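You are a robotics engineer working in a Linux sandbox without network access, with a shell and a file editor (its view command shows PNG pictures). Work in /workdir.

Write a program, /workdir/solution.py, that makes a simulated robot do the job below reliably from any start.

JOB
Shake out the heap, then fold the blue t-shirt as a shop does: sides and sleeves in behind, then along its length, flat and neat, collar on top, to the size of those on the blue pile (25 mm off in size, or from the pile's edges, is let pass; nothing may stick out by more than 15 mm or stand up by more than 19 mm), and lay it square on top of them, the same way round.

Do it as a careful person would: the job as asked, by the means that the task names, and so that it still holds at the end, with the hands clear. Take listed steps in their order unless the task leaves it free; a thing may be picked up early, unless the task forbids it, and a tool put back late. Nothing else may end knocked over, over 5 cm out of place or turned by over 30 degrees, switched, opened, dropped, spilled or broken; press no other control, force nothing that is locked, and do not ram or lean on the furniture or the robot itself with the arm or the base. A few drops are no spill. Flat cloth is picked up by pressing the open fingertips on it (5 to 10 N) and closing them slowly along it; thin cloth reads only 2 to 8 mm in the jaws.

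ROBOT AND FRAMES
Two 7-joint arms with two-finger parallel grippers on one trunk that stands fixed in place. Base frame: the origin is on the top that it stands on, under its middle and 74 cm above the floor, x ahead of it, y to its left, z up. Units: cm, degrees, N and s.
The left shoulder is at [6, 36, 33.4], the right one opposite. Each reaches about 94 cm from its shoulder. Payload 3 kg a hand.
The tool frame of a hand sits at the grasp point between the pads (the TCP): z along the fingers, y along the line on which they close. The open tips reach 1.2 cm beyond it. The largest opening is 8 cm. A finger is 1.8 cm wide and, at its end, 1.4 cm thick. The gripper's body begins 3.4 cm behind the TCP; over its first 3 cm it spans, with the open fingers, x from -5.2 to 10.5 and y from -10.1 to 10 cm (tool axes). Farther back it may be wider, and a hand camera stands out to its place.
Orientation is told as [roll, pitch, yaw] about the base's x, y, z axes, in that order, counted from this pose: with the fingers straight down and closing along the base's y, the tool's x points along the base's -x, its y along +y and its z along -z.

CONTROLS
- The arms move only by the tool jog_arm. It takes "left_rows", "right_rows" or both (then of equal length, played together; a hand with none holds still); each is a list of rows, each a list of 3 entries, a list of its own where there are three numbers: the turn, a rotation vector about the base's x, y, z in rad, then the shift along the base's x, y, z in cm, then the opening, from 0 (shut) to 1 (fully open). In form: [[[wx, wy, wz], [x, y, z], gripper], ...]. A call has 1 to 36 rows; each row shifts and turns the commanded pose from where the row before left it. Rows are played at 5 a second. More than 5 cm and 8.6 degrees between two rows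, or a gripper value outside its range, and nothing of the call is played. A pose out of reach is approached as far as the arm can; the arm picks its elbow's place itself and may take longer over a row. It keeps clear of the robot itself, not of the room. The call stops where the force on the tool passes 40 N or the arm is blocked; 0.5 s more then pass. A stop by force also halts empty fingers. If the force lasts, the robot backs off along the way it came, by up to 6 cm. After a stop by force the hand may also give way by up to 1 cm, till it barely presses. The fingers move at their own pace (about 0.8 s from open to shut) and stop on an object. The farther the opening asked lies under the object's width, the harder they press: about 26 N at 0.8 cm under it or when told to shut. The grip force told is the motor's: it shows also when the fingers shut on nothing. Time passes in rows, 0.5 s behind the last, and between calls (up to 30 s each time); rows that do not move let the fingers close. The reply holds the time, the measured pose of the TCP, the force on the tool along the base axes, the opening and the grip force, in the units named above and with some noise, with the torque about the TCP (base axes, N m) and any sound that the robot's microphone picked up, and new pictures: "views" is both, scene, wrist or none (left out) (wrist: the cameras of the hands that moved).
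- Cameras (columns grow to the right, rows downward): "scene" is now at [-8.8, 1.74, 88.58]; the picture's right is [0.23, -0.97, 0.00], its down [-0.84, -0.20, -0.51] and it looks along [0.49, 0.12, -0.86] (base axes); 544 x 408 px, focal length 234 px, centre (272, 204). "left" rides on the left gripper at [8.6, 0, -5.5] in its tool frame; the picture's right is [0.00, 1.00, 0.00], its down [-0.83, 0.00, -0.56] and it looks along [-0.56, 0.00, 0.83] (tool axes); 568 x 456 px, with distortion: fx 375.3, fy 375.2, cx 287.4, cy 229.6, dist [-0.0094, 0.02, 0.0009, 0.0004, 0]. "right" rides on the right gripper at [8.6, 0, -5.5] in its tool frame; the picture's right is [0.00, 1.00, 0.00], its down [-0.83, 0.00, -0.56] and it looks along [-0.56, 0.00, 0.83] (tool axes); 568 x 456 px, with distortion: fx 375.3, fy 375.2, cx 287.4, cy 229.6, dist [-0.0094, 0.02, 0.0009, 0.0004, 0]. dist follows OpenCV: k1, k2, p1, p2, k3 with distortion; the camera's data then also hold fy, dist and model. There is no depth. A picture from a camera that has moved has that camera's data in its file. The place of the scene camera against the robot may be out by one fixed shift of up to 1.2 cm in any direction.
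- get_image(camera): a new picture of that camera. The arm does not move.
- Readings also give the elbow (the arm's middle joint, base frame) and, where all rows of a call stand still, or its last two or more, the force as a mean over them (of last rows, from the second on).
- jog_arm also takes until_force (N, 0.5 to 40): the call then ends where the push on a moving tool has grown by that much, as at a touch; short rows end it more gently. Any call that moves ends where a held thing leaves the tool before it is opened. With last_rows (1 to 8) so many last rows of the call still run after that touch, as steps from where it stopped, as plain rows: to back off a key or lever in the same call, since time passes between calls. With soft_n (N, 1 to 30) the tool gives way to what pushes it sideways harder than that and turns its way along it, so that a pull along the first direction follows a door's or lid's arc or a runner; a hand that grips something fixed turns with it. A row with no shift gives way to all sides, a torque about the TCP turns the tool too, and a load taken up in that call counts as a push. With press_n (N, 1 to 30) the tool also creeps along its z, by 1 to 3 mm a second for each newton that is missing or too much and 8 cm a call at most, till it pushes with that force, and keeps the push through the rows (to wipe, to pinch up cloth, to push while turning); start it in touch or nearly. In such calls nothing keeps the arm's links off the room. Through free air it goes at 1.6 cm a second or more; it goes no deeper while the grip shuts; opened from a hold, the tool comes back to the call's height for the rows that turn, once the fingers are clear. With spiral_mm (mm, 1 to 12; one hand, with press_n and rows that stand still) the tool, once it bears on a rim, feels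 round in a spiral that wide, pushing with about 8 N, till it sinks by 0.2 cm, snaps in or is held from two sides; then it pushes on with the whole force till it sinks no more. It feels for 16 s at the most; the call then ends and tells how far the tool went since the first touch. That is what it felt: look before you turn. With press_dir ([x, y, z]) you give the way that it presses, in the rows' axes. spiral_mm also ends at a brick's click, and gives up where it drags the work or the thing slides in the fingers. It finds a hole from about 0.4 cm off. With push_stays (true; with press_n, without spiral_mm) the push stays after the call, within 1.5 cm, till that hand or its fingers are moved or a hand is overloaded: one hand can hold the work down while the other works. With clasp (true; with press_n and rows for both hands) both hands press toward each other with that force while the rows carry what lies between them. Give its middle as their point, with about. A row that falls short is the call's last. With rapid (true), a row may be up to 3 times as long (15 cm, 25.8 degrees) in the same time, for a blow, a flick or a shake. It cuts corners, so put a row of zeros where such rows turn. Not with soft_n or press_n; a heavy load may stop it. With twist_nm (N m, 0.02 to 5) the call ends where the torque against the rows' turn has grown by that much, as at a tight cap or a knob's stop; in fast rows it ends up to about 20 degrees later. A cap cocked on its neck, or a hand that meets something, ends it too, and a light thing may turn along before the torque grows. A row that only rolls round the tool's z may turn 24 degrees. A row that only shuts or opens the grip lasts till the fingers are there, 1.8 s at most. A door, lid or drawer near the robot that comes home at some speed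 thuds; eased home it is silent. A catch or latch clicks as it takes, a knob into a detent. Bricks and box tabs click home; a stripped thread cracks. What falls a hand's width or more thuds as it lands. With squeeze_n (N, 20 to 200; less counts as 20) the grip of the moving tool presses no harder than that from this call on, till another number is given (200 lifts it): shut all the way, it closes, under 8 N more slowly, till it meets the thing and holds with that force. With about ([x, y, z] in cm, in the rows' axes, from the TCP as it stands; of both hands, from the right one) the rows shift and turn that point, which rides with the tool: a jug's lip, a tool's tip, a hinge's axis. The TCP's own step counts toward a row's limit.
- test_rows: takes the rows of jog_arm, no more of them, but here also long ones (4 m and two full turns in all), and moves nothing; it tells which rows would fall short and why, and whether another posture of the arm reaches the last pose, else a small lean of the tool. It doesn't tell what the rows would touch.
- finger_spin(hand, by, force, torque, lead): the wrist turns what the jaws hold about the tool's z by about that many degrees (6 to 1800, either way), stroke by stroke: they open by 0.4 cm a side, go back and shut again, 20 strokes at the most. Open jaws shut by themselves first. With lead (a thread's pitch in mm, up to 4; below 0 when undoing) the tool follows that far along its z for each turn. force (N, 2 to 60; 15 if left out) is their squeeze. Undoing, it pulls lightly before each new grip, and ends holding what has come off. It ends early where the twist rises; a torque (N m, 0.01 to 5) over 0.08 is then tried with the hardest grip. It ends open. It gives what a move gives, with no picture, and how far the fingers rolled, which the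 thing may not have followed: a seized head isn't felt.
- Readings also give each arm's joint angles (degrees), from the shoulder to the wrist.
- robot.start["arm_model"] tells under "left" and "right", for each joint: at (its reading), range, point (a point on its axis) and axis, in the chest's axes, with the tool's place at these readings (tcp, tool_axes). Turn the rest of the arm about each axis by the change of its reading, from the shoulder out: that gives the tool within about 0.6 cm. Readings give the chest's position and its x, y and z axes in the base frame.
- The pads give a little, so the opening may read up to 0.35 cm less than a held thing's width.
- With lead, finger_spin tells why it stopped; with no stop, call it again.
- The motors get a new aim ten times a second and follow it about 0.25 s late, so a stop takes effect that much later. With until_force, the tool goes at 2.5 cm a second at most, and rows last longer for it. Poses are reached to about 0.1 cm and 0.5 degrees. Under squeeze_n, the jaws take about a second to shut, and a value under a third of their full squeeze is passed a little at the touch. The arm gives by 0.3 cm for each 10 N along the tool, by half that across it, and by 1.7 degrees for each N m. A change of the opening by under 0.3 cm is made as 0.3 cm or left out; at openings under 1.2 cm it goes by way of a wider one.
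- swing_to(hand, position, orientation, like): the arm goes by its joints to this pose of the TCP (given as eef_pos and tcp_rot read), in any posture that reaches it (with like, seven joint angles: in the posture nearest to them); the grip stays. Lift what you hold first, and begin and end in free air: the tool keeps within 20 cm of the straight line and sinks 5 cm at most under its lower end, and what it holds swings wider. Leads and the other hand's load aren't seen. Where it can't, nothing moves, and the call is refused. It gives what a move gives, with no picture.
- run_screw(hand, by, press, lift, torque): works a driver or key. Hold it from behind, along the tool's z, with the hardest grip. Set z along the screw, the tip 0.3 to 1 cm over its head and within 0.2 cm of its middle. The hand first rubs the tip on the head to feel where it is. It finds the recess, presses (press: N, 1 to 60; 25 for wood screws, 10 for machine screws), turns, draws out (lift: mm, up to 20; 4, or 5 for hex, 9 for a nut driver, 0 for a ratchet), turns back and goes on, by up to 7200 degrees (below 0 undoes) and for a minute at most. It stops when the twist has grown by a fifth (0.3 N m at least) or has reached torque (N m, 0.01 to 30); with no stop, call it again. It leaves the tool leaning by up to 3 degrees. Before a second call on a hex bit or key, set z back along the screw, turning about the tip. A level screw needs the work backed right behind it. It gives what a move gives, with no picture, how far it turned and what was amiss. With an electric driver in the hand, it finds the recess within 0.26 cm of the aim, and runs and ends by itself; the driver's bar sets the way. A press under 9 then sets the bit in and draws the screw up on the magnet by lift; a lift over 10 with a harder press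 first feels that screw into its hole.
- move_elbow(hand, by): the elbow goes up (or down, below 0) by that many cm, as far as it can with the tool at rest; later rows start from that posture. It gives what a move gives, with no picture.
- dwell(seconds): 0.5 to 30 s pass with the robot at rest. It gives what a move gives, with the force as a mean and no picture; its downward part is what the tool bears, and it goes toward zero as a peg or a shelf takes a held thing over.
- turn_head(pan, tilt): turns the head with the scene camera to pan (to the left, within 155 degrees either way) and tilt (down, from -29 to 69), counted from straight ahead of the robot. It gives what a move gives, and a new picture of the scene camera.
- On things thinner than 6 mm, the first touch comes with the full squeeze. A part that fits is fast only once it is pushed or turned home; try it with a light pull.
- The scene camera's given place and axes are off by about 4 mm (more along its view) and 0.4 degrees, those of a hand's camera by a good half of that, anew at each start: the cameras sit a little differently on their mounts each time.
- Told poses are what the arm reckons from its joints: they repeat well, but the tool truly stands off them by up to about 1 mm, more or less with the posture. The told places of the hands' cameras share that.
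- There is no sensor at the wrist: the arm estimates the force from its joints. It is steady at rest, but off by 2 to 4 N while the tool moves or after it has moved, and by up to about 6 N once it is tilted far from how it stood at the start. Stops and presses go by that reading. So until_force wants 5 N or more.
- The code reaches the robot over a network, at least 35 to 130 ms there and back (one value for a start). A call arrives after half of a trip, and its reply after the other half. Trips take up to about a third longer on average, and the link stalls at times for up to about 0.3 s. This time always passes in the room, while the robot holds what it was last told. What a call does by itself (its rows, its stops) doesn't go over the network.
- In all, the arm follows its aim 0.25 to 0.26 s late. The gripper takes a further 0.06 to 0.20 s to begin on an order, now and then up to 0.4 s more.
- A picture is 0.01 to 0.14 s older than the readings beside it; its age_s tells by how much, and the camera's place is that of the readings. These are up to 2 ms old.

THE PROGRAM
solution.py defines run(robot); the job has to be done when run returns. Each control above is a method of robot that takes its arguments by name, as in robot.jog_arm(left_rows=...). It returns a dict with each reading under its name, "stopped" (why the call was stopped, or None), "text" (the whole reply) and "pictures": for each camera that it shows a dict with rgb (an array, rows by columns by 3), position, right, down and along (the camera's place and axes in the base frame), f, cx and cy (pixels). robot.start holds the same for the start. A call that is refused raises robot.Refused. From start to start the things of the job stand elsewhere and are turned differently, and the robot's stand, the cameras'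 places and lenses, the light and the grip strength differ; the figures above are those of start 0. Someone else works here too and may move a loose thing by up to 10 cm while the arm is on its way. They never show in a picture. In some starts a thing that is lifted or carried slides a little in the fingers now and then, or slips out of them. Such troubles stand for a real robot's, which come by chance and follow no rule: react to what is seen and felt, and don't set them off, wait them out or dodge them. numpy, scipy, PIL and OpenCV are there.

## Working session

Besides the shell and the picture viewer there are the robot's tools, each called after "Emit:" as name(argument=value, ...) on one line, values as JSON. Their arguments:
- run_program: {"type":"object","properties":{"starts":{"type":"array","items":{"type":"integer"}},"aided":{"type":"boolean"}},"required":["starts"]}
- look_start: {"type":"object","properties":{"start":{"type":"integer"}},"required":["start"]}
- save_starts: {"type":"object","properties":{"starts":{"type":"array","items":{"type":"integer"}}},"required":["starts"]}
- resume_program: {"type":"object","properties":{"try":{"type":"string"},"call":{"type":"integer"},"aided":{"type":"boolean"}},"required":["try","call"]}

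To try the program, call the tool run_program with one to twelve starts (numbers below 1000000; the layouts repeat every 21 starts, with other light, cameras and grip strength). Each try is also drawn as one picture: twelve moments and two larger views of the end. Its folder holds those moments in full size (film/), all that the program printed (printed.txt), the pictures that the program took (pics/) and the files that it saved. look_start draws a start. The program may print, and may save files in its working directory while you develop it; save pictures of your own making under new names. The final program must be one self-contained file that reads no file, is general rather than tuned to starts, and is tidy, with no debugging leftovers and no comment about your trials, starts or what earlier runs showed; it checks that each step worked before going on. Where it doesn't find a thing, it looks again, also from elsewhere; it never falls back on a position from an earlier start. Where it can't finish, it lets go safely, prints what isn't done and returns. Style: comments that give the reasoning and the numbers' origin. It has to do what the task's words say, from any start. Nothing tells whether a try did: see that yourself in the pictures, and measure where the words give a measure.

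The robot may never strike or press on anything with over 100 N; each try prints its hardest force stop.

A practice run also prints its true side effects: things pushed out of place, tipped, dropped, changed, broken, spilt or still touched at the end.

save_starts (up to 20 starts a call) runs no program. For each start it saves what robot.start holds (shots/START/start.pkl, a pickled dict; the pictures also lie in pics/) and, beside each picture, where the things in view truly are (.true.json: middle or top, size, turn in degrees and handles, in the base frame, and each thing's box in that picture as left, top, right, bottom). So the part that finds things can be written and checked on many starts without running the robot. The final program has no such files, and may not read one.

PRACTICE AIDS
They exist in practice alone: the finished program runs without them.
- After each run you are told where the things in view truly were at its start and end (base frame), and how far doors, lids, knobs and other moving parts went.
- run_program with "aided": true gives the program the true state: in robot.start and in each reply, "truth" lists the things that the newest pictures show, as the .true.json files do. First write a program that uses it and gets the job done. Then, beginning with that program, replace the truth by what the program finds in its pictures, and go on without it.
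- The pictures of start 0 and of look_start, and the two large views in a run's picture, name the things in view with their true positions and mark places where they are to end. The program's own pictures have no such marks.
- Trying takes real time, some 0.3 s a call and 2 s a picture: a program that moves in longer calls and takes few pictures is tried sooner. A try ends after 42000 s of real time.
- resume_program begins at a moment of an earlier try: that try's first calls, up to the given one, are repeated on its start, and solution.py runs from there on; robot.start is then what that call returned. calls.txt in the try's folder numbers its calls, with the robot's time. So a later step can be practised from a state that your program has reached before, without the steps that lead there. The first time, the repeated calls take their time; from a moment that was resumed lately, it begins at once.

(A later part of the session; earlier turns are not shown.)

View /tmp/m.png

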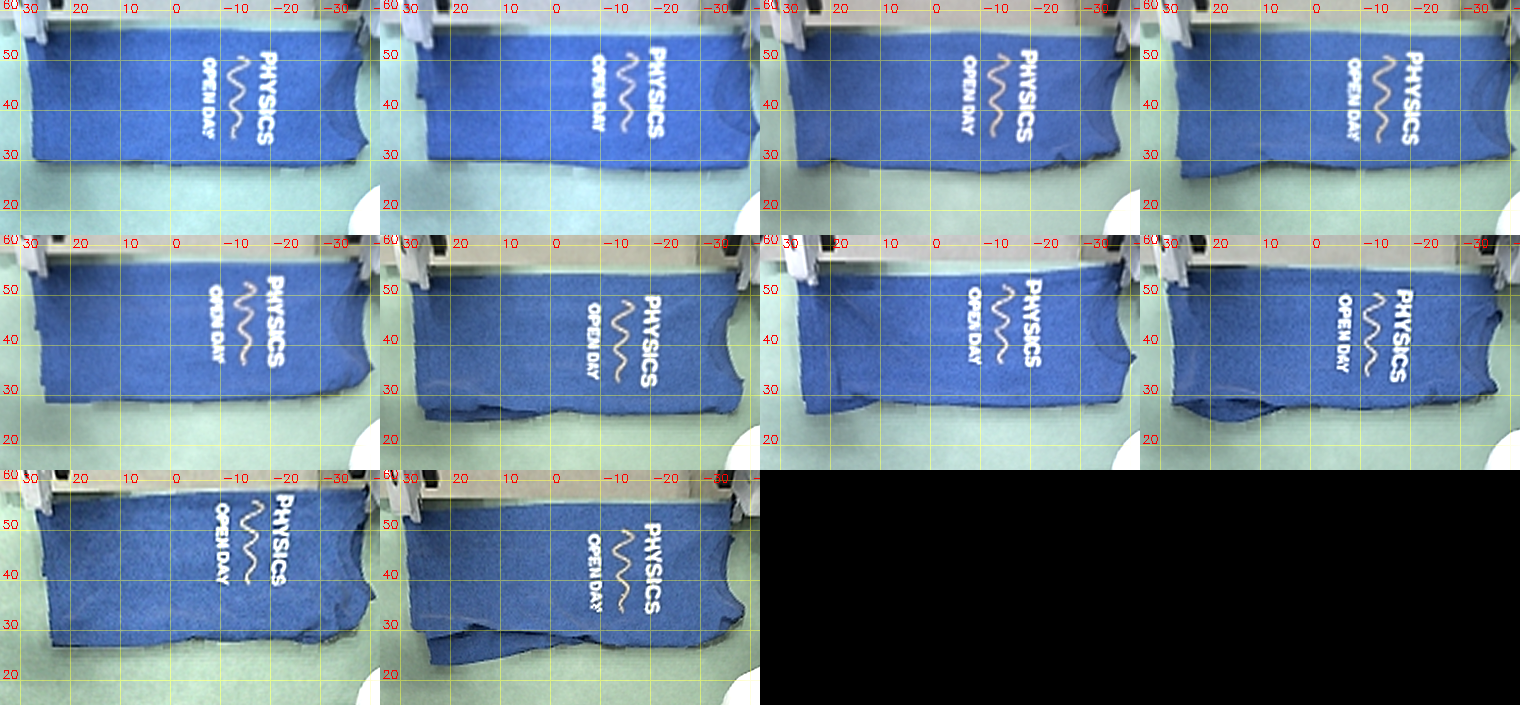

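```bash
cd /workdir; ls; wc -l src/*; cat src/a_robot.py
```

```text
armstart.py
core.py
dry7.py
dry8.py
exp3.py
exp4.py
exp5.py
exp6.py
exp7.py
exp8.py
hang.py
holds.py
hs.py
hv.py
kin.py
lg
lib0.py
lib1.py
lib2.py
lib3.py
lib4.py
log.txt
lp.py
mk
mock.py
montage.py
ov.py
ov2.py
ov3.py
picks.py
pics
pile.py
pile2.py
pk.py
pushes.py
pushes19.py
res1.py
res2.py
runs
sc.py
shots
solution.py
src
src_017
src_018
src_019
src_020
st.py
start0
stereo.py
t
tr.py
util.py
  375 src/a_robot.py
  112 src/b_see.py
  225 src/c_pile.py
  447 src/d_cloth.py
   17 src/pushtest.py
   72 src/shim.py
 1248 total
"""Shake out a t-shirt, fold it as a shop does and lay it on the pile.

1. Shake out: the hands pass the shirt from corner to corner, shaking it each time, till they
   hold it by one side (sleeve in the right hand, hem in the left) with the print toward the robot.
2. Sides in: it is laid face up, lifted by the line on which that side folds, and laid again in
   an S, which puts both sides and sleeves behind. That leaves a strip across the table.
3. Along its length: the strip is lifted by its middle and the hem half drawn under the collar half.
4. Onto the pile: a folded shirt keeps its shape only while two hands draw it over a surface, and
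   the right hand cannot do that where the pile stands. So the pile is slid on its board to the
   shirt, the shirt is drawn up onto it, and the pile is slid back to its place.
Each step is checked in a picture; a poor result is shaken out and folded again.

Units are cm, degrees and N, in the base frame.
"""
import cv2
import numpy as np
from scipy import ndimage as ndi
from scipy.spatial.transform import Rotation

HANDS = ('left', 'right')
SIDE = {'left': 1, 'right': -1}
OTHER = {'left': 'right', 'right': 'left'}
FAST = dict(rapid=True, step=9, turn=16)  # for empty hands: about 60 % of the longest rapid row


class Failed(Exception):
    """A step did not leave what the next one needs."""


def both(f):
    return {h: f(h) for h in HANDS}


# ---------------------------------------------------------------- geometry

DOWN = np.diag([-1., 1., -1.])  # the tool's axes at roll, pitch and yaw 0


def unit(angle):
    return np.array([np.cos(np.radians(angle)), np.sin(np.radians(angle))])


def heading(d):
    return np.degrees(np.arctan2(d[1], d[0]))


def nearest_angle(angle, wanted, period):
    return (angle - wanted + period / 2) % period - period / 2 + wanted


def rotation(vector):
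    return cv2.Rodrigues(np.asarray(vector, float))[0]


def rotation_vector(R):
    return cv2.Rodrigues(R)[0].ravel()


def tool(yaw, lean_x=0, lean_y=0):
    """Tool axes: fingers down and turned by yaw, then leant so that they point toward +x and +y."""
    return rotation(np.radians([lean_y, -lean_x, 0])) @ rotation([0, 0, np.radians(yaw)]) @ DOWN


def tool_angles(R):
    """The arguments of tool() that give R."""
    lean = unit(heading(R[:, 2])) * np.degrees(np.arccos(np.clip(-R[2, 2], -1, 1)))
    return np.r_[-heading((tool(0, *lean).T @ R)[:, 0]), lean]


def across(hand, lean_x=0, lean_in=0):
    """Fingers that close along x, across an edge stretched between the hands; camera outward."""
    return tool(-SIDE[hand] * 90, lean_x, -SIDE[hand] * lean_in)


class Rect:
    """A rectangle on the table. u runs from its collar end to its other end, v to the left of u."""

    def __init__(self, centre, angle, length=0.0, width=0.0):
        self.centre, self.angle = np.array(centre, float), angle
        self.length, self.width = length, width
        self.u, self.v = unit(angle), unit(angle + 90)

    @staticmethod
    def around(points, angle):
        """The smallest one round the points, with u within 45 degrees of that angle."""
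        axes = Rect((0, 0), nearest_angle(cv2.minAreaRect(points.astype(np.float32))[2], angle, 90))
        q = axes.local(points)
        return Rect(axes.at(*(q.min(0) + q.max(0)) / 2), axes.angle, *np.ptp(q, axis=0))

    def at(self, along, aside):
        return self.centre + self.u * along + self.v * aside

    def local(self, points):
        return (points - self.centre) @ np.c_[self.u, self.v]

    def outside(self, points):
        """How far each point lies beyond the edges (below 0: inside)."""
        return (np.abs(self.local(points)) - [self.length / 2, self.width / 2]).max(-1)

    def moved(self, centre, angle):
        return Rect(centre, angle, self.length, self.width)


# ---------------------------------------------------------------- the arms

class Arm:
    """An arm's kinematics. The robot does not keep its elbows off the walls, so each path is
    followed on this model before it is played."""

    UPPER, FORE = 32.7, 39.3  # shoulder to elbow and elbow to wrist, as arm_model has them
    HAND, OFFSET = 21.0, 8.8  # the wrist lies this far behind the TCP and beside the tool's axis

    def __init__(self, start, hand):
        model, chest = start['arm_model'][hand], np.array(start['chest position'])
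        self.side = SIDE[hand]
        self.at, self.range = np.array(model['at']), np.array(model['range'])
        self.points = np.array(model['point']) + chest
        self.axes = np.array(model['axis']) / np.linalg.norm(model['axis'], axis=1)[:, None]
        self.tcp, self.tool = np.array(model['tcp']) + chest, np.array(model['tool_axes']).T
        self.shoulder = self.points[1]

    def forward(self, q):
        """TCP, tool axes, and the joints' points and axes at these joint angles."""
        R, t, points, axes = np.eye(3), np.zeros(3), np.empty((7, 3)), np.empty((7, 3))
        for i, angle in enumerate(np.radians(q - self.at)):
            points[i], axes[i] = R @ self.points[i] + t, R @ self.axes[i]
            turn = rotation(axes[i] * angle)
            R, t = turn @ R, turn @ (t - points[i]) + points[i]
        return R @ self.tcp + t, R @ self.tool, points, axes

    def step(self, q, p, R, swivel=0.0):
        """A damped least-squares step toward a pose, swinging the elbow by swivel on the way.
        Gives the new angles, and the joints' points and the pose's error before the step."""
        tcp, axes_now, points, axes = self.forward(q)
        error = np.r_[(p - tcp) / 100, 0.3 * rotation_vector(R @ axes_now.T)]  # 1 rad counts as 0.3 m
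        r = (tcp - points) / 100
        speed = axes[:, [1, 2, 0]] * r[:, [2, 0, 1]] - axes[:, [2, 0, 1]] * r[:, [1, 2, 0]]
        J = np.vstack([speed.T, 0.3 * axes.T])
        d = J.T @ np.linalg.solve(J @ J.T + (1e-4 + error @ error / 2) * np.eye(6), error)
        if swivel:
            free = np.linalg.svd(J)[2][-1]
            elbow = np.cross(axes[:3], points[3] - points[:3]).T @ free[:3]
            sense = np.sign(elbow @ np.cross(points[4] - points[0], points[3] - points[0]))
            d += free * np.radians(swivel) * sense
        d *= min(1, 0.3 / (np.abs(d).max() + 1e-9))
        return np.clip(q + np.degrees(d), *self.range.T), points, 100 * np.linalg.norm(error)

    @staticmethod
    def swivel(points):
        """The elbow's angle from the top of its circle round the line from shoulder to wrist."""
        line = (points[4] - points[0]) / np.linalg.norm(points[4] - points[0])
        level, elbow = np.cross([0, 0, 1], line), points[3] - points[0]
        return np.degrees(np.arctan2(elbow @ level, elbow @ np.cross(line, level)))

    def room(self, q, points, walls_only=False):
        """What is left, in cm, before the elbow or wrist meets the wall behind, the wall on the
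        right or the head's post (the links' thickness is allowed for); also, scaled to match,
        before a joint's limit, a low elbow, or a twisted upper arm that stands nearly upright,
        from where the shoulder may spin round."""
        elbow = points[3]
        walls = min(elbow[0] + 11, elbow[1] + 40, points[4:, 1].min() + 46, np.hypot(*elbow[:2]) - 18)
        if walls_only:
            return walls
        joints = np.minimum(q - self.range[:, 0], self.range[:, 1] - q).min()
        return min(walls, (joints - 2) / 2, (60 - abs(self.swivel(points))) / 5, (40 + abs(q[1]) - abs(q[2])) / 5)

    def follow(self, q, poses, walls_only=False):
        """How many of the poses the arm passes with room to spare, and the least room on the way."""
        least = 99
        needed = min(-2 if walls_only else 0, self.room(q, self.forward(q)[2], walls_only) - 0.3)
        for n, (p, R, _) in enumerate(poses):
            for _ in range(4):
                q, points, error = self.step(q, p, R)
            room = self.room(q, points, walls_only)
            if room < needed or (error > 1.5 and not walls_only):
                return n, least
            least = min(least, room)
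        return len(poses), least

    def rise(self, reach):
        """The upper arm's angle over the level (rad), elbow up, with the wrist at shoulder + reach."""
        d = np.linalg.norm(reach, axis=-1)
        cosine = (self.UPPER ** 2 + d * d - self.FORE ** 2) / (2 * self.UPPER * d)
        return np.arcsin(reach[..., 2] / d) + np.arccos(np.clip(cosine, -1, 1))

    def postures(self, q):
        """Other joint angles for the same pose: elbow up, then swung ever farther to each side."""
        p, R, points, _ = self.forward(q)
        reach = points[4] - points[0]
        upright = q
        for roll in (0, 60, -60):
            # The elbow sits 14.6 degrees off the upper arm's axis.
            k = [-self.side * heading(reach), 90 - 14.6 - np.degrees(self.rise(reach)), 0, q[3], 0, 60, q[6] + roll]
            k = np.clip(k, *self.range.T)
            for _ in range(25):
                k, _, error = self.step(k, p, R)
            if error < 0.05:
                upright = k
                break
        for steps in (0, 2, -2, 4, -4, 6, -6):
            k = upright
            for swivel in [8 * np.sign(steps)] * abs(steps) + [0] * 3:
                k = self.step(k, p, R, swivel)[0]
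            yield k

    def eased(self, p, R, axis=None, roomy=False):
        """R, leant (about axis, or toward the shoulder) by the least that keeps the wrist 27 to
        67 cm from the shoulder, where the arm is neither folded up nor stretched out, and the
        elbow off the walls. Roomy: a little more, where that takes the wrist out to 31 cm."""
        level = np.r_[unit(heading(p - self.shoulder) - 90), 0]
        axis = level if axis is None else axis
        leans, z = np.radians(np.arange(-70, 71, 2.0))[:, None], R[:, 2]
        z = z * np.cos(leans) + np.cross(axis, z) * np.sin(leans) + axis * (axis @ z) * (1 - np.cos(leans))
        beside = np.cross(level, z)
        beside /= np.linalg.norm(beside, axis=1)[:, None]
        reach = p - self.HAND * z - self.OFFSET * beside - self.shoulder
        d = np.linalg.norm(reach, axis=1)
        outward = reach[:, :2] / np.linalg.norm(reach[:, :2], axis=1)[:, None]
        elbow = self.shoulder[:2] + self.UPPER * np.cos(self.rise(reach))[:, None] * outward
        lack = np.maximum.reduce([d - 67, 27 - d, -8 - elbow[:, 0], -41 - elbow[:, 1], 0 * d])
        lack += 0.05 * roomy * np.maximum(31 - d, 0)
        return rotation(axis * leans[np.argmin(lack + 0.5 * np.abs(leans[:, 0])), 0]) @ R

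    def wound(self, p, yaw):
        """That yaw, give or take full turns, as the last joint's range allows it at p. The range's
        middle is 45 degrees off the line from the shoulder."""
        return nearest_angle(yaw, heading(p - self.shoulder) - 45 * self.side, 360)


class Bot:
    """The robot, moved along waypoints (position, tool axes, opening; None keeps what is),
    and what it knows of the job."""

    def __init__(self, robot):
        self.robot, self.state = robot, robot.start
        self.arm = both(lambda h: Arm(robot.start, h))
        self.grip = both(lambda h: 1.0)
        self.pile = None  # where the pile is
        self.home = None  # where it belongs, while it is away from there
        self.flaws = None  # on the last attempt: what is amiss, in place of starting over

    def call(self, name, **arguments):
        try:
            self.state = getattr(self.robot, name)(**arguments)
        except self.robot.Refused as why:
            raise Failed(f'{name} was refused: {why}')
        return self.state

    def pos(self, hand):
        return np.array(self.state[hand + '_eef_pos'], float)

    def rot(self, hand):
        return Rotation.from_euler('xyz', self.state[hand + '_tcp_rot'], degrees=True).as_matrix() @ DOWN

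    def joints(self, hand):
        return np.array(self.state[hand + '_joint angles'], float)

    def holds(self, hand):
        """Cloth reads 2 mm or more in the jaws, nothing reads about 0."""
        return self.grip[hand] == 0 and self.state[hand + '_opening'] > 0.12

    def check_hold(self, hands=HANDS):
        for h in hands:
            if not self.holds(h):
                raise Failed(f'the {h} hand has no cloth')

    def require(self, ok, flaw):
        if not ok and self.flaws is None:
            raise Failed(flaw)
        if not ok:
            self.flaws.append(flaw)

    def path(self, ways, step=4.8, turn=8.4, ease=True):
        """The waypoints cut into rows' poses, equally many for each hand. With ease, the tool
        may lean where the arm needs it."""
        poses = {h: [] for h in ways}
        now = {h: (self.pos(h), self.rot(h), self.grip[h]) for h in ways}
        for waypoints in zip(*ways.values()):
            goal, angles, swing, rows = {}, {}, {}, 1
            for h, waypoint in zip(ways, waypoints):
                arm = self.arm[h]
                p, R, grip = (old if new is None else new for new, old in zip(waypoint, now[h]))
                p = np.array(p, float)
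                R = arm.eased(p, R) if ease and waypoint[1] is not None else R
                goal[h], angles[h] = (p, R, grip), tool_angles(now[h][1])
                swing[h] = tool_angles(R) - angles[h]
                swing[h][0] = nearest_angle(swing[h][0], 0, 360)
                if abs(swing[h][0]) > 90:  # a big turn goes the way round that the wrist can
                    swing[h][0] = arm.wound(p, angles[h][0] + swing[h][0]) - arm.wound(now[h][0], angles[h][0])
                rows = max(rows, np.linalg.norm(p - now[h][0]) / step, 1.04 * np.linalg.norm(swing[h]) / turn)
            for t in np.linspace(0, 1, int(np.ceil(rows)) + 1)[1:]:
                for h in ways:
                    p, R = now[h][0] + (goal[h][0] - now[h][0]) * t, tool(*(angles[h] + swing[h] * t))
                    poses[h].append((p, self.arm[h].eased(p, R) if ease and t < 1 else R, goal[h][2]))
            now = goal
        return poses

    def posture(self, hand, poses, spare=0):
        """Give the arm the posture in which it gets farthest along the poses, and tell how many
        of them to play next. The posture is changed only well above the table."""
        arm, q = self.arm[hand], self.joints(hand)
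        n, room = arm.follow(q, poses)
        high, empty = self.pos(hand)[2] > 12, self.grip[hand] > 0
        twisted = empty and (abs(q[2]) > 45 or abs(arm.swivel(arm.forward(q)[2])) > 30)
        if high and (n < len(poses) or twisted or (spare and room < spare)):
            best, score = q, n + min(room, 3) / 10 - 0.5 * twisted
            for k in arm.postures(q):
                strays = np.linalg.norm(arm.forward((q + k) / 2)[0] - self.pos(hand))
                if arm.room(k, arm.forward(k)[2]) < 0 or (strays > 4 and not empty):
                    continue
                passed, room = arm.follow(k, poses)
                if passed + min(room, 3) / 10 > score + 0.05 and (passed == len(poses) or n < 4):
                    best, score = k, passed + min(room, 3) / 10
                if score >= len(poses) + 0.25:
                    break
            if best is not q and self.swing(hand, self.state, best):
                n = arm.follow(self.joints(hand), poses)[0]
        if n < len(poses) and (n < 4 or not high):  # the robot copes with its own limits
            n = arm.follow(self.joints(hand), poses, walls_only=True)[0]
        return n if n == len(poses) else max(n - 1, min(n, 1))

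    def swing(self, hand, readings, joints):
        try:
            self.call('swing_to', hand=hand, position=list(readings[hand + '_eef_pos']),
                      orientation=list(readings[hand + '_tcp_rot']), like=[float(a) for a in joints])
        except Failed:
            return False
        return True

    def prepare(self, ease=True, **ways):
        """Choose the postures now for a path on which they cannot be changed."""
        for hand, poses in self.path(ways, ease=ease).items():
            self.posture(hand, poses, spare=1.0)

    def move(self, left=None, right=None, step=4.8, turn=8.4, ease=True, views='none', touch=False,
             exact=True, **options):
        """Go along the waypoints, by at most step and turn a row. Tells whether the move was
        stopped, which is a failure unless a touch was expected."""
        ways = {h: w if isinstance(w, list) else [w] for h, w in zip(HANDS, (left, right)) if w is not None}
        poses = self.path(ways, step, turn, ease)
        goal = {h: poses[h][-1][0] for h in ways}
        longest = np.array([0.149, 4.99]) * (3 if options.get('rapid') else 1)  # a row's limits
        while True:
            n = min(36, *(self.posture(h, poses[h]) for h in ways))
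            if n == 0:
                raise Failed('there is no room for the arm')
            rows = {h + '_rows': [] for h in ways}
            for h in ways:
                p, R = self.pos(h), self.rot(h)
                for to_p, to_R, self.grip[h] in poses[h][:n]:
                    w, d = (v * min(1, most / (np.linalg.norm(v) + 1e-9))
                            for v, most in zip((rotation_vector(to_R @ R.T), to_p - p), longest))
                    rows[h + '_rows'].append([w.tolist(), d.tolist(), float(self.grip[h])])
                    p, R = p + d, rotation(w) @ R
                poses[h] = poses[h][n:]
            done = not any(poses.values())
            stopped = self.call('jog_arm', views=views if done or touch else 'none', **rows, **options)['stopped']
            if stopped and touch:
                return True
            if stopped:
                self.check_hold([h for h in ways if self.grip[h] == 0])
                raise Failed(stopped)
            if done:
                break
        if exact and any(np.linalg.norm(self.pos(h) - goal[h]) > 3 for h in ways):
            raise Failed('a hand did not get where it was sent')
        return False

    def jog(self, hands, shifts, **options):
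        """The same plain rows for each of these hands, with the fingers shut."""
        self.grip.update({h: 0.0 for h in hands})
        rows = [[[0, 0, 0], [0, 0, z], 0] for z in shifts]
        return self.call('jog_arm', **{h + '_rows': rows for h in hands}, **options)
```

```bash
cd /workdir; cat src/b_see.py; cat src/shim.py
```

```text
# ---------------------------------------------------------------- seeing

CELL = 0.25  # of the map into which pictures are laid; about two pixels of a hand's camera
MAP = np.stack(np.meshgrid(np.arange(70, -10, -CELL), np.arange(100, -55, -CELL), indexing='ij'), -1)
PILE_TOP = 4.7  # a board of 0.8 and two folded shirts of about 2
STACK_TOP = 6.5  # where the outline is widest once the third shirt lies on them
ASIDE = ([50, -38, 26], across('right', -10), 1)  # the right hand, out of the left camera's view


def seen_at(picture, mask, points):
    """The picture's mask at the places where these points show in it."""
    d = points - np.asarray(picture['position'])
    depth = np.maximum(d @ picture['along'], 1e-3)
    x, y = d @ picture['right'] / depth, d @ picture['down'] / depth
    if 'dist' in picture:
        k1, k2, p1, p2, k3 = picture['dist']
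        r2 = np.minimum(x * x + y * y, 2.0)
        gain = 1 + k1 * r2 + k2 * r2 ** 2 + k3 * r2 ** 3
        x, y = (x * gain + 2 * p1 * x * y + p2 * (r2 + 2 * x * x),
                y * gain + p1 * (r2 + 2 * y * y) + 2 * p2 * x * y)
    column = picture['cx'] + picture['f'] * x
    row = picture['cy'] + picture.get('fy', picture['f']) * y
    return cv2.remap(*(a.astype(np.float32) for a in (mask, column, row)), cv2.INTER_LINEAR) > 0.5


def cloth_and_ink(picture, points):
    """Which points show blue cloth, and which of them show its print. Blueness is a ratio of
    colours, which shade does not change, taken against the picture's least blue parts, which
    takes out the camera's colour cast; the cloth lies about 0.6 above them."""
    log = np.log(cv2.GaussianBlur(picture['rgb'].astype(np.float32), (0, 0), 0.8) + 8)
    blueness = log[..., 2] - (log[..., 0] + log[..., 1]) / 2
    blue = blueness > np.median(blueness[blueness < np.percentile(blueness, 5) + 0.35]) + 0.3
    cloth = seen_at(picture, ndi.binary_fill_holes(ndi.binary_closing(blue, iterations=2) | blue), points)
    return cloth, ndi.binary_erosion(cloth, iterations=4) & ~seen_at(picture, blue, points)


def pieces(mask, least):
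    """The mask's connected parts of more than so many cells, largest first."""
    labels, count = ndi.label(mask)
    sizes = np.bincount(labels.ravel(), minlength=count + 1)
    return [labels == k for k in 1 + np.argsort(-sizes[1:]) if sizes[k] > least]


class View:
    """A picture laid onto the level plane at height z, as seen from above."""

    def __init__(self, picture, z):
        self.camera, self.z = np.asarray(picture['position']), z
        self.cloth, self.ink = cloth_and_ink(picture, np.dstack([MAP, np.full(MAP.shape[:2], z)]))

    def things(self, pile=None):
        """The blue things of over 30 square cm, apart from what the pile covers."""
        cloth = self.cloth
        for z in (0, PILE_TOP) if pile else ():
            scale = (self.camera[2] - z) / (self.camera[2] - self.z)
            cloth = cloth & (pile.outside(self.camera[:2] + (MAP - self.camera[:2]) * scale) > 2)
        return pieces(ndi.binary_opening(cloth, iterations=2), 30 / CELL ** 2)

    def shirt(self, pile):
        """The loose shirt's points, and those of each line of its print (the lines run along x)."""
        things = self.things(pile)
        if not things:
            raise Failed('the shirt is not in view')
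        ink = self.ink & things[0]
        lines = [MAP[line & ink] for line in pieces(ndi.binary_dilation(ink, np.ones((7, 1))), 40)]
        return MAP[things[0]], [line for line in lines if len(line) > 15]


def look(bot, at, z):
    """Look straight down on a place with the left hand's camera, which is set 34 degrees off the
    fingers. They hide the far side, so the hand stands a little beyond the place."""
    bot.move(left=([at[0] + 9, at[1], 45], tool(0, -34), 1), right=ASIDE, views='wrist', exact=False, **FAST)
    return View(bot.state['pictures']['left'], z)


def survey(bot, z):
    """Look down from high enough to see all 68 cm of the shirt lying across the table."""
    bot.move(left=[([48, 20, 30], across('left', -10), 1), ([43, 0, 51], tool(-3, -28, -7), 1)],
             right=[([50, -33, 22], *ASIDE[1:]), ASIDE], views='wrist', **FAST)
    return View(bot.state['pictures']['left'], z)


def corner(points, toward):
    """Where to pinch the corner that reaches farthest that way, and the way it points.
    2.2 cm in from the tip leaves room for the cloth to slide a little in the fingers."""
    tip = points[np.argmax(points @ toward)]
    way = heading(tip - points[np.linalg.norm(points - tip, axis=1) < 6.5].mean(0))
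    return tip - 2.2 * unit(way), way


def extent(points, axis, value):
    """The least and the greatest other coordinate of the points that have this one."""
    line = points[np.abs(points[:, axis] - value) < 0.6, 1 - axis]
    if not len(line):
        raise Failed('the shirt does not lie as it should')
    return np.array([line.min(), line.max()])


def hanging_outline(bot):
    """From the scene picture, at each hundredth of the way from the left hand to the right: how
    far below the hands the cloth ends. Also the share of it that shows print."""
    left, right = bot.pos('left'), bot.pos('right')
    drop = np.arange(0, 80, 0.5)[:, None]
    points = left + (right - left) * np.linspace(0, 1, 101)[None, :, None] - drop[..., None] * [0, 0, 1]
    cloth, ink = cloth_and_ink(bot.state['pictures']['scene'], points)
    parts = pieces(cloth & (points[..., 2] > -3), 100)
    if not parts:
        raise Failed('nothing is seen hanging from the hands')
    cloth = parts[0]
    return np.where(cloth, drop, 0).max(0), ink[cloth].mean()




# ================================================================ development only
import time as _time
_LOG = open('log.txt', 'w')
np.set_printoptions(precision=1, suppress=True, linewidth=200)
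_print = print
def log(*a): _print(*a, file=_LOG, flush=True)
def print(*a): _print(*a); log('PRINT', *a)
Rect.__repr__ = lambda s: 'Rect(%.1f %.1f a=%.1f %.1fx%.1f)' % (*s.centre, s.angle, s.length, s.width)
_call = Bot.call
FILM = True
class _Cap(Exception): pass
def _logged(s, name, **k):
    if FILM and name == 'jog_arm' and k.get('views', 'none') == 'none' and (0 in s.grip.values()): k['views'] = 'scene'
    t = _time.time(); s.n = getattr(s, 'n', 0) + 1
    try: st = _call(s, name, **k)
    except Failed as e: log(s.n, name, 'REFUSED', e); raise
    log(s.n, name, 't=%.1f real=%.0f' % (st['time'], _time.time() - t), *[x for h in HANDS for x in (h[0].upper(), st[h + '_eef_pos'], np.round(st[h + '_tcp_rot']).astype(int).tolist(), st[h + '_opening'], 'F', st[h + '_wrist_force'], 'E', np.round(st[h + '_elbow']).astype(int).tolist())], st.get('stopped') or '')
    for c, p in (st.get('pictures') or {}).items(): log('   pic', c, int(p['rgb'][::37, ::41].sum()))
    if st['time'] > CAP: print('CAP'); raise _Cap
    for t in st.get('truth') or []:
        if 'neck' in t: log('   truth', t['own_corners'], t['neck'], t['lies_open'], t['top_z'], t['corners'], t['centre'])
    return st
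Bot.call = _logged
def things(b): return [(t['name'][:5], *t['centre'][:2], t['yaw']) for t in b.state.get('truth') or [] if 'own_corners' not in t]
def cloth(b): return ([t for t in b.state.get('truth') or [] if 'neck' in t] or [None])[0]
def held(b):
    t = cloth(b)
    if t is None: return ''
    d = both(lambda h: np.linalg.norm(np.array(t['own_corners']) - b.pos(h), axis=1))
    return {h: (int(d[h].argmin()), float(d[h].min().round(1))) for h in HANDS}
def stereo(b, c, name):
    for dy in (-7, 7):
        b.move(left=([c[0] + 9, c[1] + dy, 40], tool(0, -34), 1), views='wrist', exact=False, **FAST); log('STEREO', name, b.n)
def _wrap(name, after=None):
    f = globals()[name]
    def g(b, *a, **k):
        log('==', name, *a)
        r = f(b, *a, **k)
        x = after(b, r, *a) if after else ''
        if name in ('see_pile', 'slide_pile', 'widen', 'pinch', 'find_pile', 'hold_up'): log('-->', name, r, x)
        elif after or r is not None: _print('%3d t=%.0f' % (b.n, b.state['time']), name, '' if r is None else r, x or ''); log('-->', name, r, x)
        return r
    globals()[name] = g
top_z = lambda b: 'top_z %s' % (cloth(b) or {}).get('top_z')
_wrap('find_pile', lambda b, r: things(b))
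_wrap('see_pile', lambda b, r, z: (b.pile, things(b)))
_wrap('hold_up', lambda b, r: held(b))
_wrap('pinch', lambda b, r, t, *a: ' '.join('%s %s %s %s' % (h[0], b.pos(h), b.state[h + '_opening'], b.state[h + '_wrist_force'][2]) for h in t))
_wrap('pinch_through', lambda b, r, *a: [b.state[h + '_opening'] for h in HANDS])
_wrap('see_strip', lambda b, r: (top_z(b), STEREO and stereo(b, (38, -2), 'strip')))
_wrap('see_packet', lambda b, r, t: top_z(b))
_wrap('check_stack', lambda b, r, p: (top_z(b), STEREO and stereo(b, b.pile.centre, 'stack')))
_wrap('return_pile', lambda b, r, z: (top_z(b), STEREO and stereo(b, b.pile.centre, 'end')))
_wrap('widen')
for _n in ('pick_up', 'take_lowest', 'change_corner', 'lay_face_up', 'fold_line', 'fold_sides', 'fold_length', 'fetch_pile', 'draw_onto_pile', 'clear_pile', 'withdraw'): _wrap(_n)
_wrap('slide_pile', lambda b, r, p: (p, b.pile))
_require = Bot.require
def _soft(s, ok, flaw):
    if not ok: print('FLAW', flaw)
    if not any(w in flaw for w in LENIENT): _require(s, ok, flaw)
Bot.require = _soft
STEREO = True
LENIENT = ('as wide', 'middle', 'over the pile', 'square', 'cleanly', 'sticks', 'full length', 'laid flat')
CAP = 470
ATTEMPTS = 2

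_run = run
def run(robot):
    try: _run(robot)
    except _Cap: pass
```

```bash
cd /workdir; cat src/c_pile.py
```

```text
# ---------------------------------------------------------------- the pile

def find_pile(bot):
    """The pile is the blue thing that fills its rectangle. Look closely at what the head sees,
    then along the table."""
    seen = View(bot.state['pictures']['scene'], PILE_TOP).things()
    places = sorted((MAP[thing].mean(0) for thing in seen), key=lambda p: -p[1])
    for x, y in places + [(36, y) for y in (60, 35, 10, -15)]:
        at = np.array([np.clip(x, 30, 42), y])
        view = look(bot, at, PILE_TOP)
        for thing in view.things():
            pile = Rect.around(MAP[thing], 0)
            full = thing.sum() * CELL ** 2 > 0.88 * pile.length * pile.width  # the collar's notch is 5 %
            whole = np.linalg.norm(pile.centre - at) < 14 and 22 < pile.width < pile.length < 42
            ink = pile.local(MAP[thing & view.ink])
            if full and whole and len(ink):
                if np.median(ink[:, 0]) < 0:  # the print lies in the half away from the collar
                    raise Failed('the pile lies with its collars away from the robot')
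                return pile
    raise Failed('the pile was not found')


def fit_outline(cloth, guess):
    """The pile's pose within 12 cm and 30 degrees of the guess that lays its three straight edges
    on the cloth's outline, and the misfit from 0 to 1. The errors are capped, so cloth that
    touches the pile or a hidden stretch of edge does not draw the fit aside."""
    depth = (ndi.distance_transform_edt(cloth) - ndi.distance_transform_edt(~cloth)) * CELL
    a, b = guess.length / 2, guess.width / 2
    edge = [(x, y) for x in np.linspace(6 - a, a - 1, 14) for y in (-b, b)]
    edge += [(a, y) for y in np.linspace(1 - b, b - 1, 14)]
    inner = [(x, y) for x in np.linspace(6 - a, a - 2, 4) for y in np.linspace(2 - b, b - 2, 4)]
    x, y = np.array(edge + inner).T
    best = np.r_[guess.centre, guess.angle]
    for reach, cap in ((12, 3), (2, 1.5), (0.5, 0.8)):
        steps = np.linspace(-reach, reach, 13)
        poses = best + np.stack(np.meshgrid(steps, steps, 2.5 * steps), -1).reshape(-1, 3)
        cos, sin = unit(poses[:, 2:])
        places = np.array([poses[:, :1] + cos * x - sin * y, poses[:, 1:2] + sin * x + cos * y])
        error = ndi.map_coordinates(depth, (MAP[0, 0, :, None, None] - places) / CELL, order=1, mode='nearest')
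        error[:, len(edge):] = np.minimum(error[:, len(edge):], 0)
        misfit = np.minimum(np.abs(error), cap).mean(1) / cap
        best = poses[misfit.argmin()]
    return guess.moved(best[:2], best[2]), misfit.min()


def see_pile(bot, z):
    """Measure where the pile is now; look from other places if its outline does not fit."""
    fits = []
    for shift in ((0, 0), (0, 12), (0, -12)):
        fits.append(fit_outline(look(bot, bot.pile.centre + shift, z).cloth, bot.pile))
        bot.pile, misfit = min(fits, key=lambda fit: fit[1])
        if misfit < 0.5:
            return
    if misfit > 0.65:
        raise Failed('the pile is not where it should be')


# The pile is slid by the left hand's open fingers, flat against one face. A pose is (x, y, angle).
# A push is (face, ahead, aside, turn): face is the way it goes, counted from the pile's u.
# A board pushed at a spot beside its middle turns by spot * way / r^2, where r is how far from the
# middle it bears on the table. While that spot lies between the fingers, it follows the hand.
BEARING = 260  # r^2: between 150 for a board that bears all over and 450 for one on its corners
SLANT = 0.2  # aside over ahead; more, and the fingers would slide along the face
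END_TURN = 1.35  # degrees a cm; the shirts overhang the board's ends, and sharper turns twist them on it


def offset(x, y, angle, ahead, aside):
    cos, sin = unit(angle)
    return x + ahead * cos - aside * sin, y + ahead * sin + aside * cos


def slid(pose, push, t=1.0):
    """The pile's pose after that share of the push."""
    (x, y, angle), (face, ahead, aside, turn) = pose, push
    return (*offset(x, y, angle + face + turn * t / 2, ahead * t, aside * t), angle + turn * t)


def halves(pile, face):
    """How far from the middle the fingers meet a face, and half the face's length. They meet the
    collar end between the collar's tips, and the folded end at its bulge."""
    a, b = pile.length / 2, pile.width / 2
    return np.where(face % 180, b, np.where(face % 360, a + 0.9, a - 0.4)), np.where(face % 180, a - 0.5, b)


def possible(pile, face, ahead, aside, turn):
    """The nearest push that the pile follows. The fingers, 5.4 cm to each side, both meet the face
    till they are half way to its corner, and the push may act 3.5 cm farther out."""
    depth, width = halves(pile, face)
    aside, most = np.clip(aside, -SLANT * ahead, SLANT * ahead), (width / 2 + 3.5) * ahead
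    turn = np.clip(turn, *(np.degrees((s * most - depth * aside) / BEARING) for s in (-1, 1)))
    turn = np.where(face % 180, turn, np.clip(turn, -END_TURN * ahead, END_TURN * ahead))
    return np.array([face, ahead, aside, turn])


def fingers(pile, pose, push, t, gap=0):
    """Where the TCP is during the push, and the way it pushes. The fingertips stand 2 cm ahead of it."""
    (x, y, angle), (face, ahead, aside, turn) = slid(pose, push, t), push
    depth, width = halves(pile, face)
    spot = np.clip(-(BEARING * np.radians(turn) + depth * aside) / ahead, -width / 2, width / 2)
    return (*offset(x, y, angle + face, -depth - gap - 2, spot), angle + face)


def clear(bot, pose, push, least_y):
    """Whether the pile has room for the push, and the arm can do it."""
    pile, (foot_x, foot_y), ok = bot.pile, bot.arm['left'].shoulder[:2], True

    def room(x, y, angle):
        """The middle keeps 10 cm inside the far edge and within reach, and the edges left of least_y
        and off the left arm's foot, which is 9.5 cm in radius."""
        along, aside = offset(0, 0, -angle, foot_x - x, foot_y - y)
        foot = np.hypot(np.maximum(abs(along) - pile.length / 2, 0), np.maximum(abs(aside) - pile.width / 2, 0))
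        cos, sin = abs(unit(angle))
        right = y - sin * pile.length / 2 - cos * pile.width / 2
        return np.minimum.reduce([47 - x, x - 27, 68 - y, right - least_y, foot - 10.8])

    needed = min(0, room(*pile.centre, pile.angle) - 0.2)
    for t in np.linspace(0, 1, 6):
        x, y, way = fingers(pile, pose, push, t)
        wrist = np.hypot(*offset(x - foot_x, y - foot_y, way, -13, 0))
        outward = abs(nearest_angle(way - heading((x - foot_x, y - foot_y)), 0, 360)) < 50  # twists the forearm
        ok = ok & (27 < wrist) & (wrist < 70) & ~outward & (y > least_y + 10) & (room(*slid(pose, push, t)) > needed)
    x, y, _ = slid(pose, push)
    return ok & ((x > 33) | (y > 45))  # close before the arm's foot, the hand could not get behind it again


def miss(pose, goal):
    """How far a pose is off, in cm; 3 degrees shift the pile's corners by about 1 cm."""
    return np.sqrt((pose[0] - goal.centre[0]) ** 2 + (pose[1] - goal.centre[1]) ** 2 + (pose[2] - goal.angle) ** 2 / 9)


def next_push(bot, goal, least_y, care):
    """Try all series of up to four pushes, the last aimed at the goal and the others from a fixed
    choice, and give the first push of the best series; None where it is best to leave the pile be.
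    A push costs 1, a little more if it is long or, as the last, turns sharply. Each cm left over
    costs care, and no push is counted on to come nearer than 0.8 cm."""
    pile = bot.pile
    face, ahead, slant, bend = (a.ravel() for a in np.meshgrid(
        (0, 90, 180, 270), (2, 4, 7, 10, 13, 17, 21, 26, 32, 39), (-0.17, 0, 0.17), (-2.6, -1.3, 0, 1.3, 2.6)))
    choice = np.unique(possible(pile, face, ahead, slant * ahead, bend * ahead), axis=1)
    poses, cost, first = np.r_[pile.centre, pile.angle][:, None], np.ones(1), None
    least, best = care * miss(poses, goal)[0], None
    for number in range(1, 5):
        x, y, angle = poses
        way, middle = goal.centre[:, None] - [x, y], (angle + goal.angle) / 2
        face = 90 * np.round((heading(way) - middle) / 90)
        ahead, aside = offset(0, 0, -middle - face, *way)
        last = possible(pile, face, np.maximum(ahead, 0.3), aside, goal.angle - angle)
        total = cost + (last[1] + 10 * abs(last[3]) / last[1]) / 60 + care * np.maximum(miss(slid(poses, last), goal), 0.8)
        total[~clear(bot, poses, last, least_y)] = np.inf
        if total.min(initial=np.inf) < least:
            least, best = total.min(), (last if first is None else first)[:, total.argmin()]
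        if number == 4 or least < number + 1 + 0.8 * care:  # no longer series can be better
            break
        i, k = np.nonzero(clear(bot, poses[:, :, None], choice[:, None], least_y))
        first = choice[:, k] if first is None else first[:, i]
        poses, cost = np.array(slid(poses[:, i], choice[:, k])), cost[i] + 1 + choice[1, k] / 60
        order = np.argsort(cost)  # of the ways to the same 1.5 cm and 4 degrees, keep the cheapest
        keep = order[np.unique(np.round(poses[:, order].T / [1.5, 1.5, 4]) @ [1e6, 1e3, 1], return_index=True)[1]]
        poses, cost, first = poses[:, keep], cost[keep], first[:, keep]
    return best


def slide_pile(bot, push):
    pile, foot = bot.pile, bot.arm['left'].shoulder[:2]
    pose = (*pile.centre, pile.angle)

    def hand(t, gap, z):
        # Leant by 38 degrees, the gripper's body stays off the shirts, and at z = 1.7 the fingertips
        # bear on the board. Higher up, the hand stands out from the shoulder so as not to fold the arm.
        *p, way = fingers(pile, pose, push, t, gap)
        wrist = p - 13 * unit(way) - foot
        out = max(0, 23 + 0.7 * z - np.linalg.norm(wrist))
        return np.r_[p + out * unit(heading(p - foot)), z], tool(way - 182, *38 * unit(way)), 1

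    slide = [hand(t, 0, 1.7) for t in np.linspace(0, 1, 9)]
    away = [hand(1, 2.5, 2), hand(1, 3.5, 10), hand(1, 3.5, 17)]
    bot.move(left=hand(0, 4, 17), ease=False, **FAST)
    bot.prepare(ease=False, left=[hand(0, 3.5, 1.7)] + slide + away)
    for gap in (3.5, 7):  # a corner of the board may stand out from under the shirts
        bot.move(left=hand(0, gap, 8), ease=False)
        if not bot.move(left=hand(0, gap, 1.7), ease=False, step=1, touch=True, until_force=10):
            break
    else:
        raise Failed('something lies where the fingers should go down')
    for t, part in ((0.5, slide), (1, away)):  # half way is the best guess if the push is cut short
        *centre, angle = slid(pose, push, t)
        bot.pile = pile.moved(centre, angle)
        bot.move(left=part, ease=False, step=1.5 if part is slide else 4.8)


def steer(bot, goal, least_y, z, care):
    """Push and look till another push is not worth while. Gives how far the pile is off then.
    Each push shifts the shirts a little on their board, so the later ones must gain more."""
    mishaps = 0
    for pushes in range(10):
        push = next_push(bot, goal, least_y, care if pushes < 6 else min(care, 1))
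        if push is None or mishaps > 2:
            break
        try:
            slide_pile(bot, push)
        except Failed as why:
            print('A push went wrong:', why)
            withdraw(bot)
            mishaps += 1
        see_pile(bot, z)
    return miss((*bot.pile.centre, bot.pile.angle), goal)


def fetch_pile(bot, packet):
    """Bring the pile in line with the folded shirt, collar end toward it; the shirt follows the
    hands, so a few cm do not matter. The gap of 9 cm leaves room for the hands, and for the shirt's
    lower half to straighten before it meets the pile. Much nearer than x = 40, the right arm
    would meet the left one over the pile."""
    see_pile(bot, PILE_TOP)
    bot.home = bot.pile
    x, y = packet.at(packet.length / 2, 0)
    goal = bot.pile.moved((np.clip(x, 42, 44), y + 9 + bot.pile.length / 2), 90)
    if steer(bot, goal, y + 3, PILE_TOP, care=0.7) > 6:
        raise Failed('the pile could not be brought to the shirt')


def return_pile(bot, z):
    if steer(bot, bot.home, -12, z, care=2) > 3.5:  # the board may be 1.5 cm farther off than the shirts
        raise Failed('the pile is not back in its place')
    bot.home = None
```

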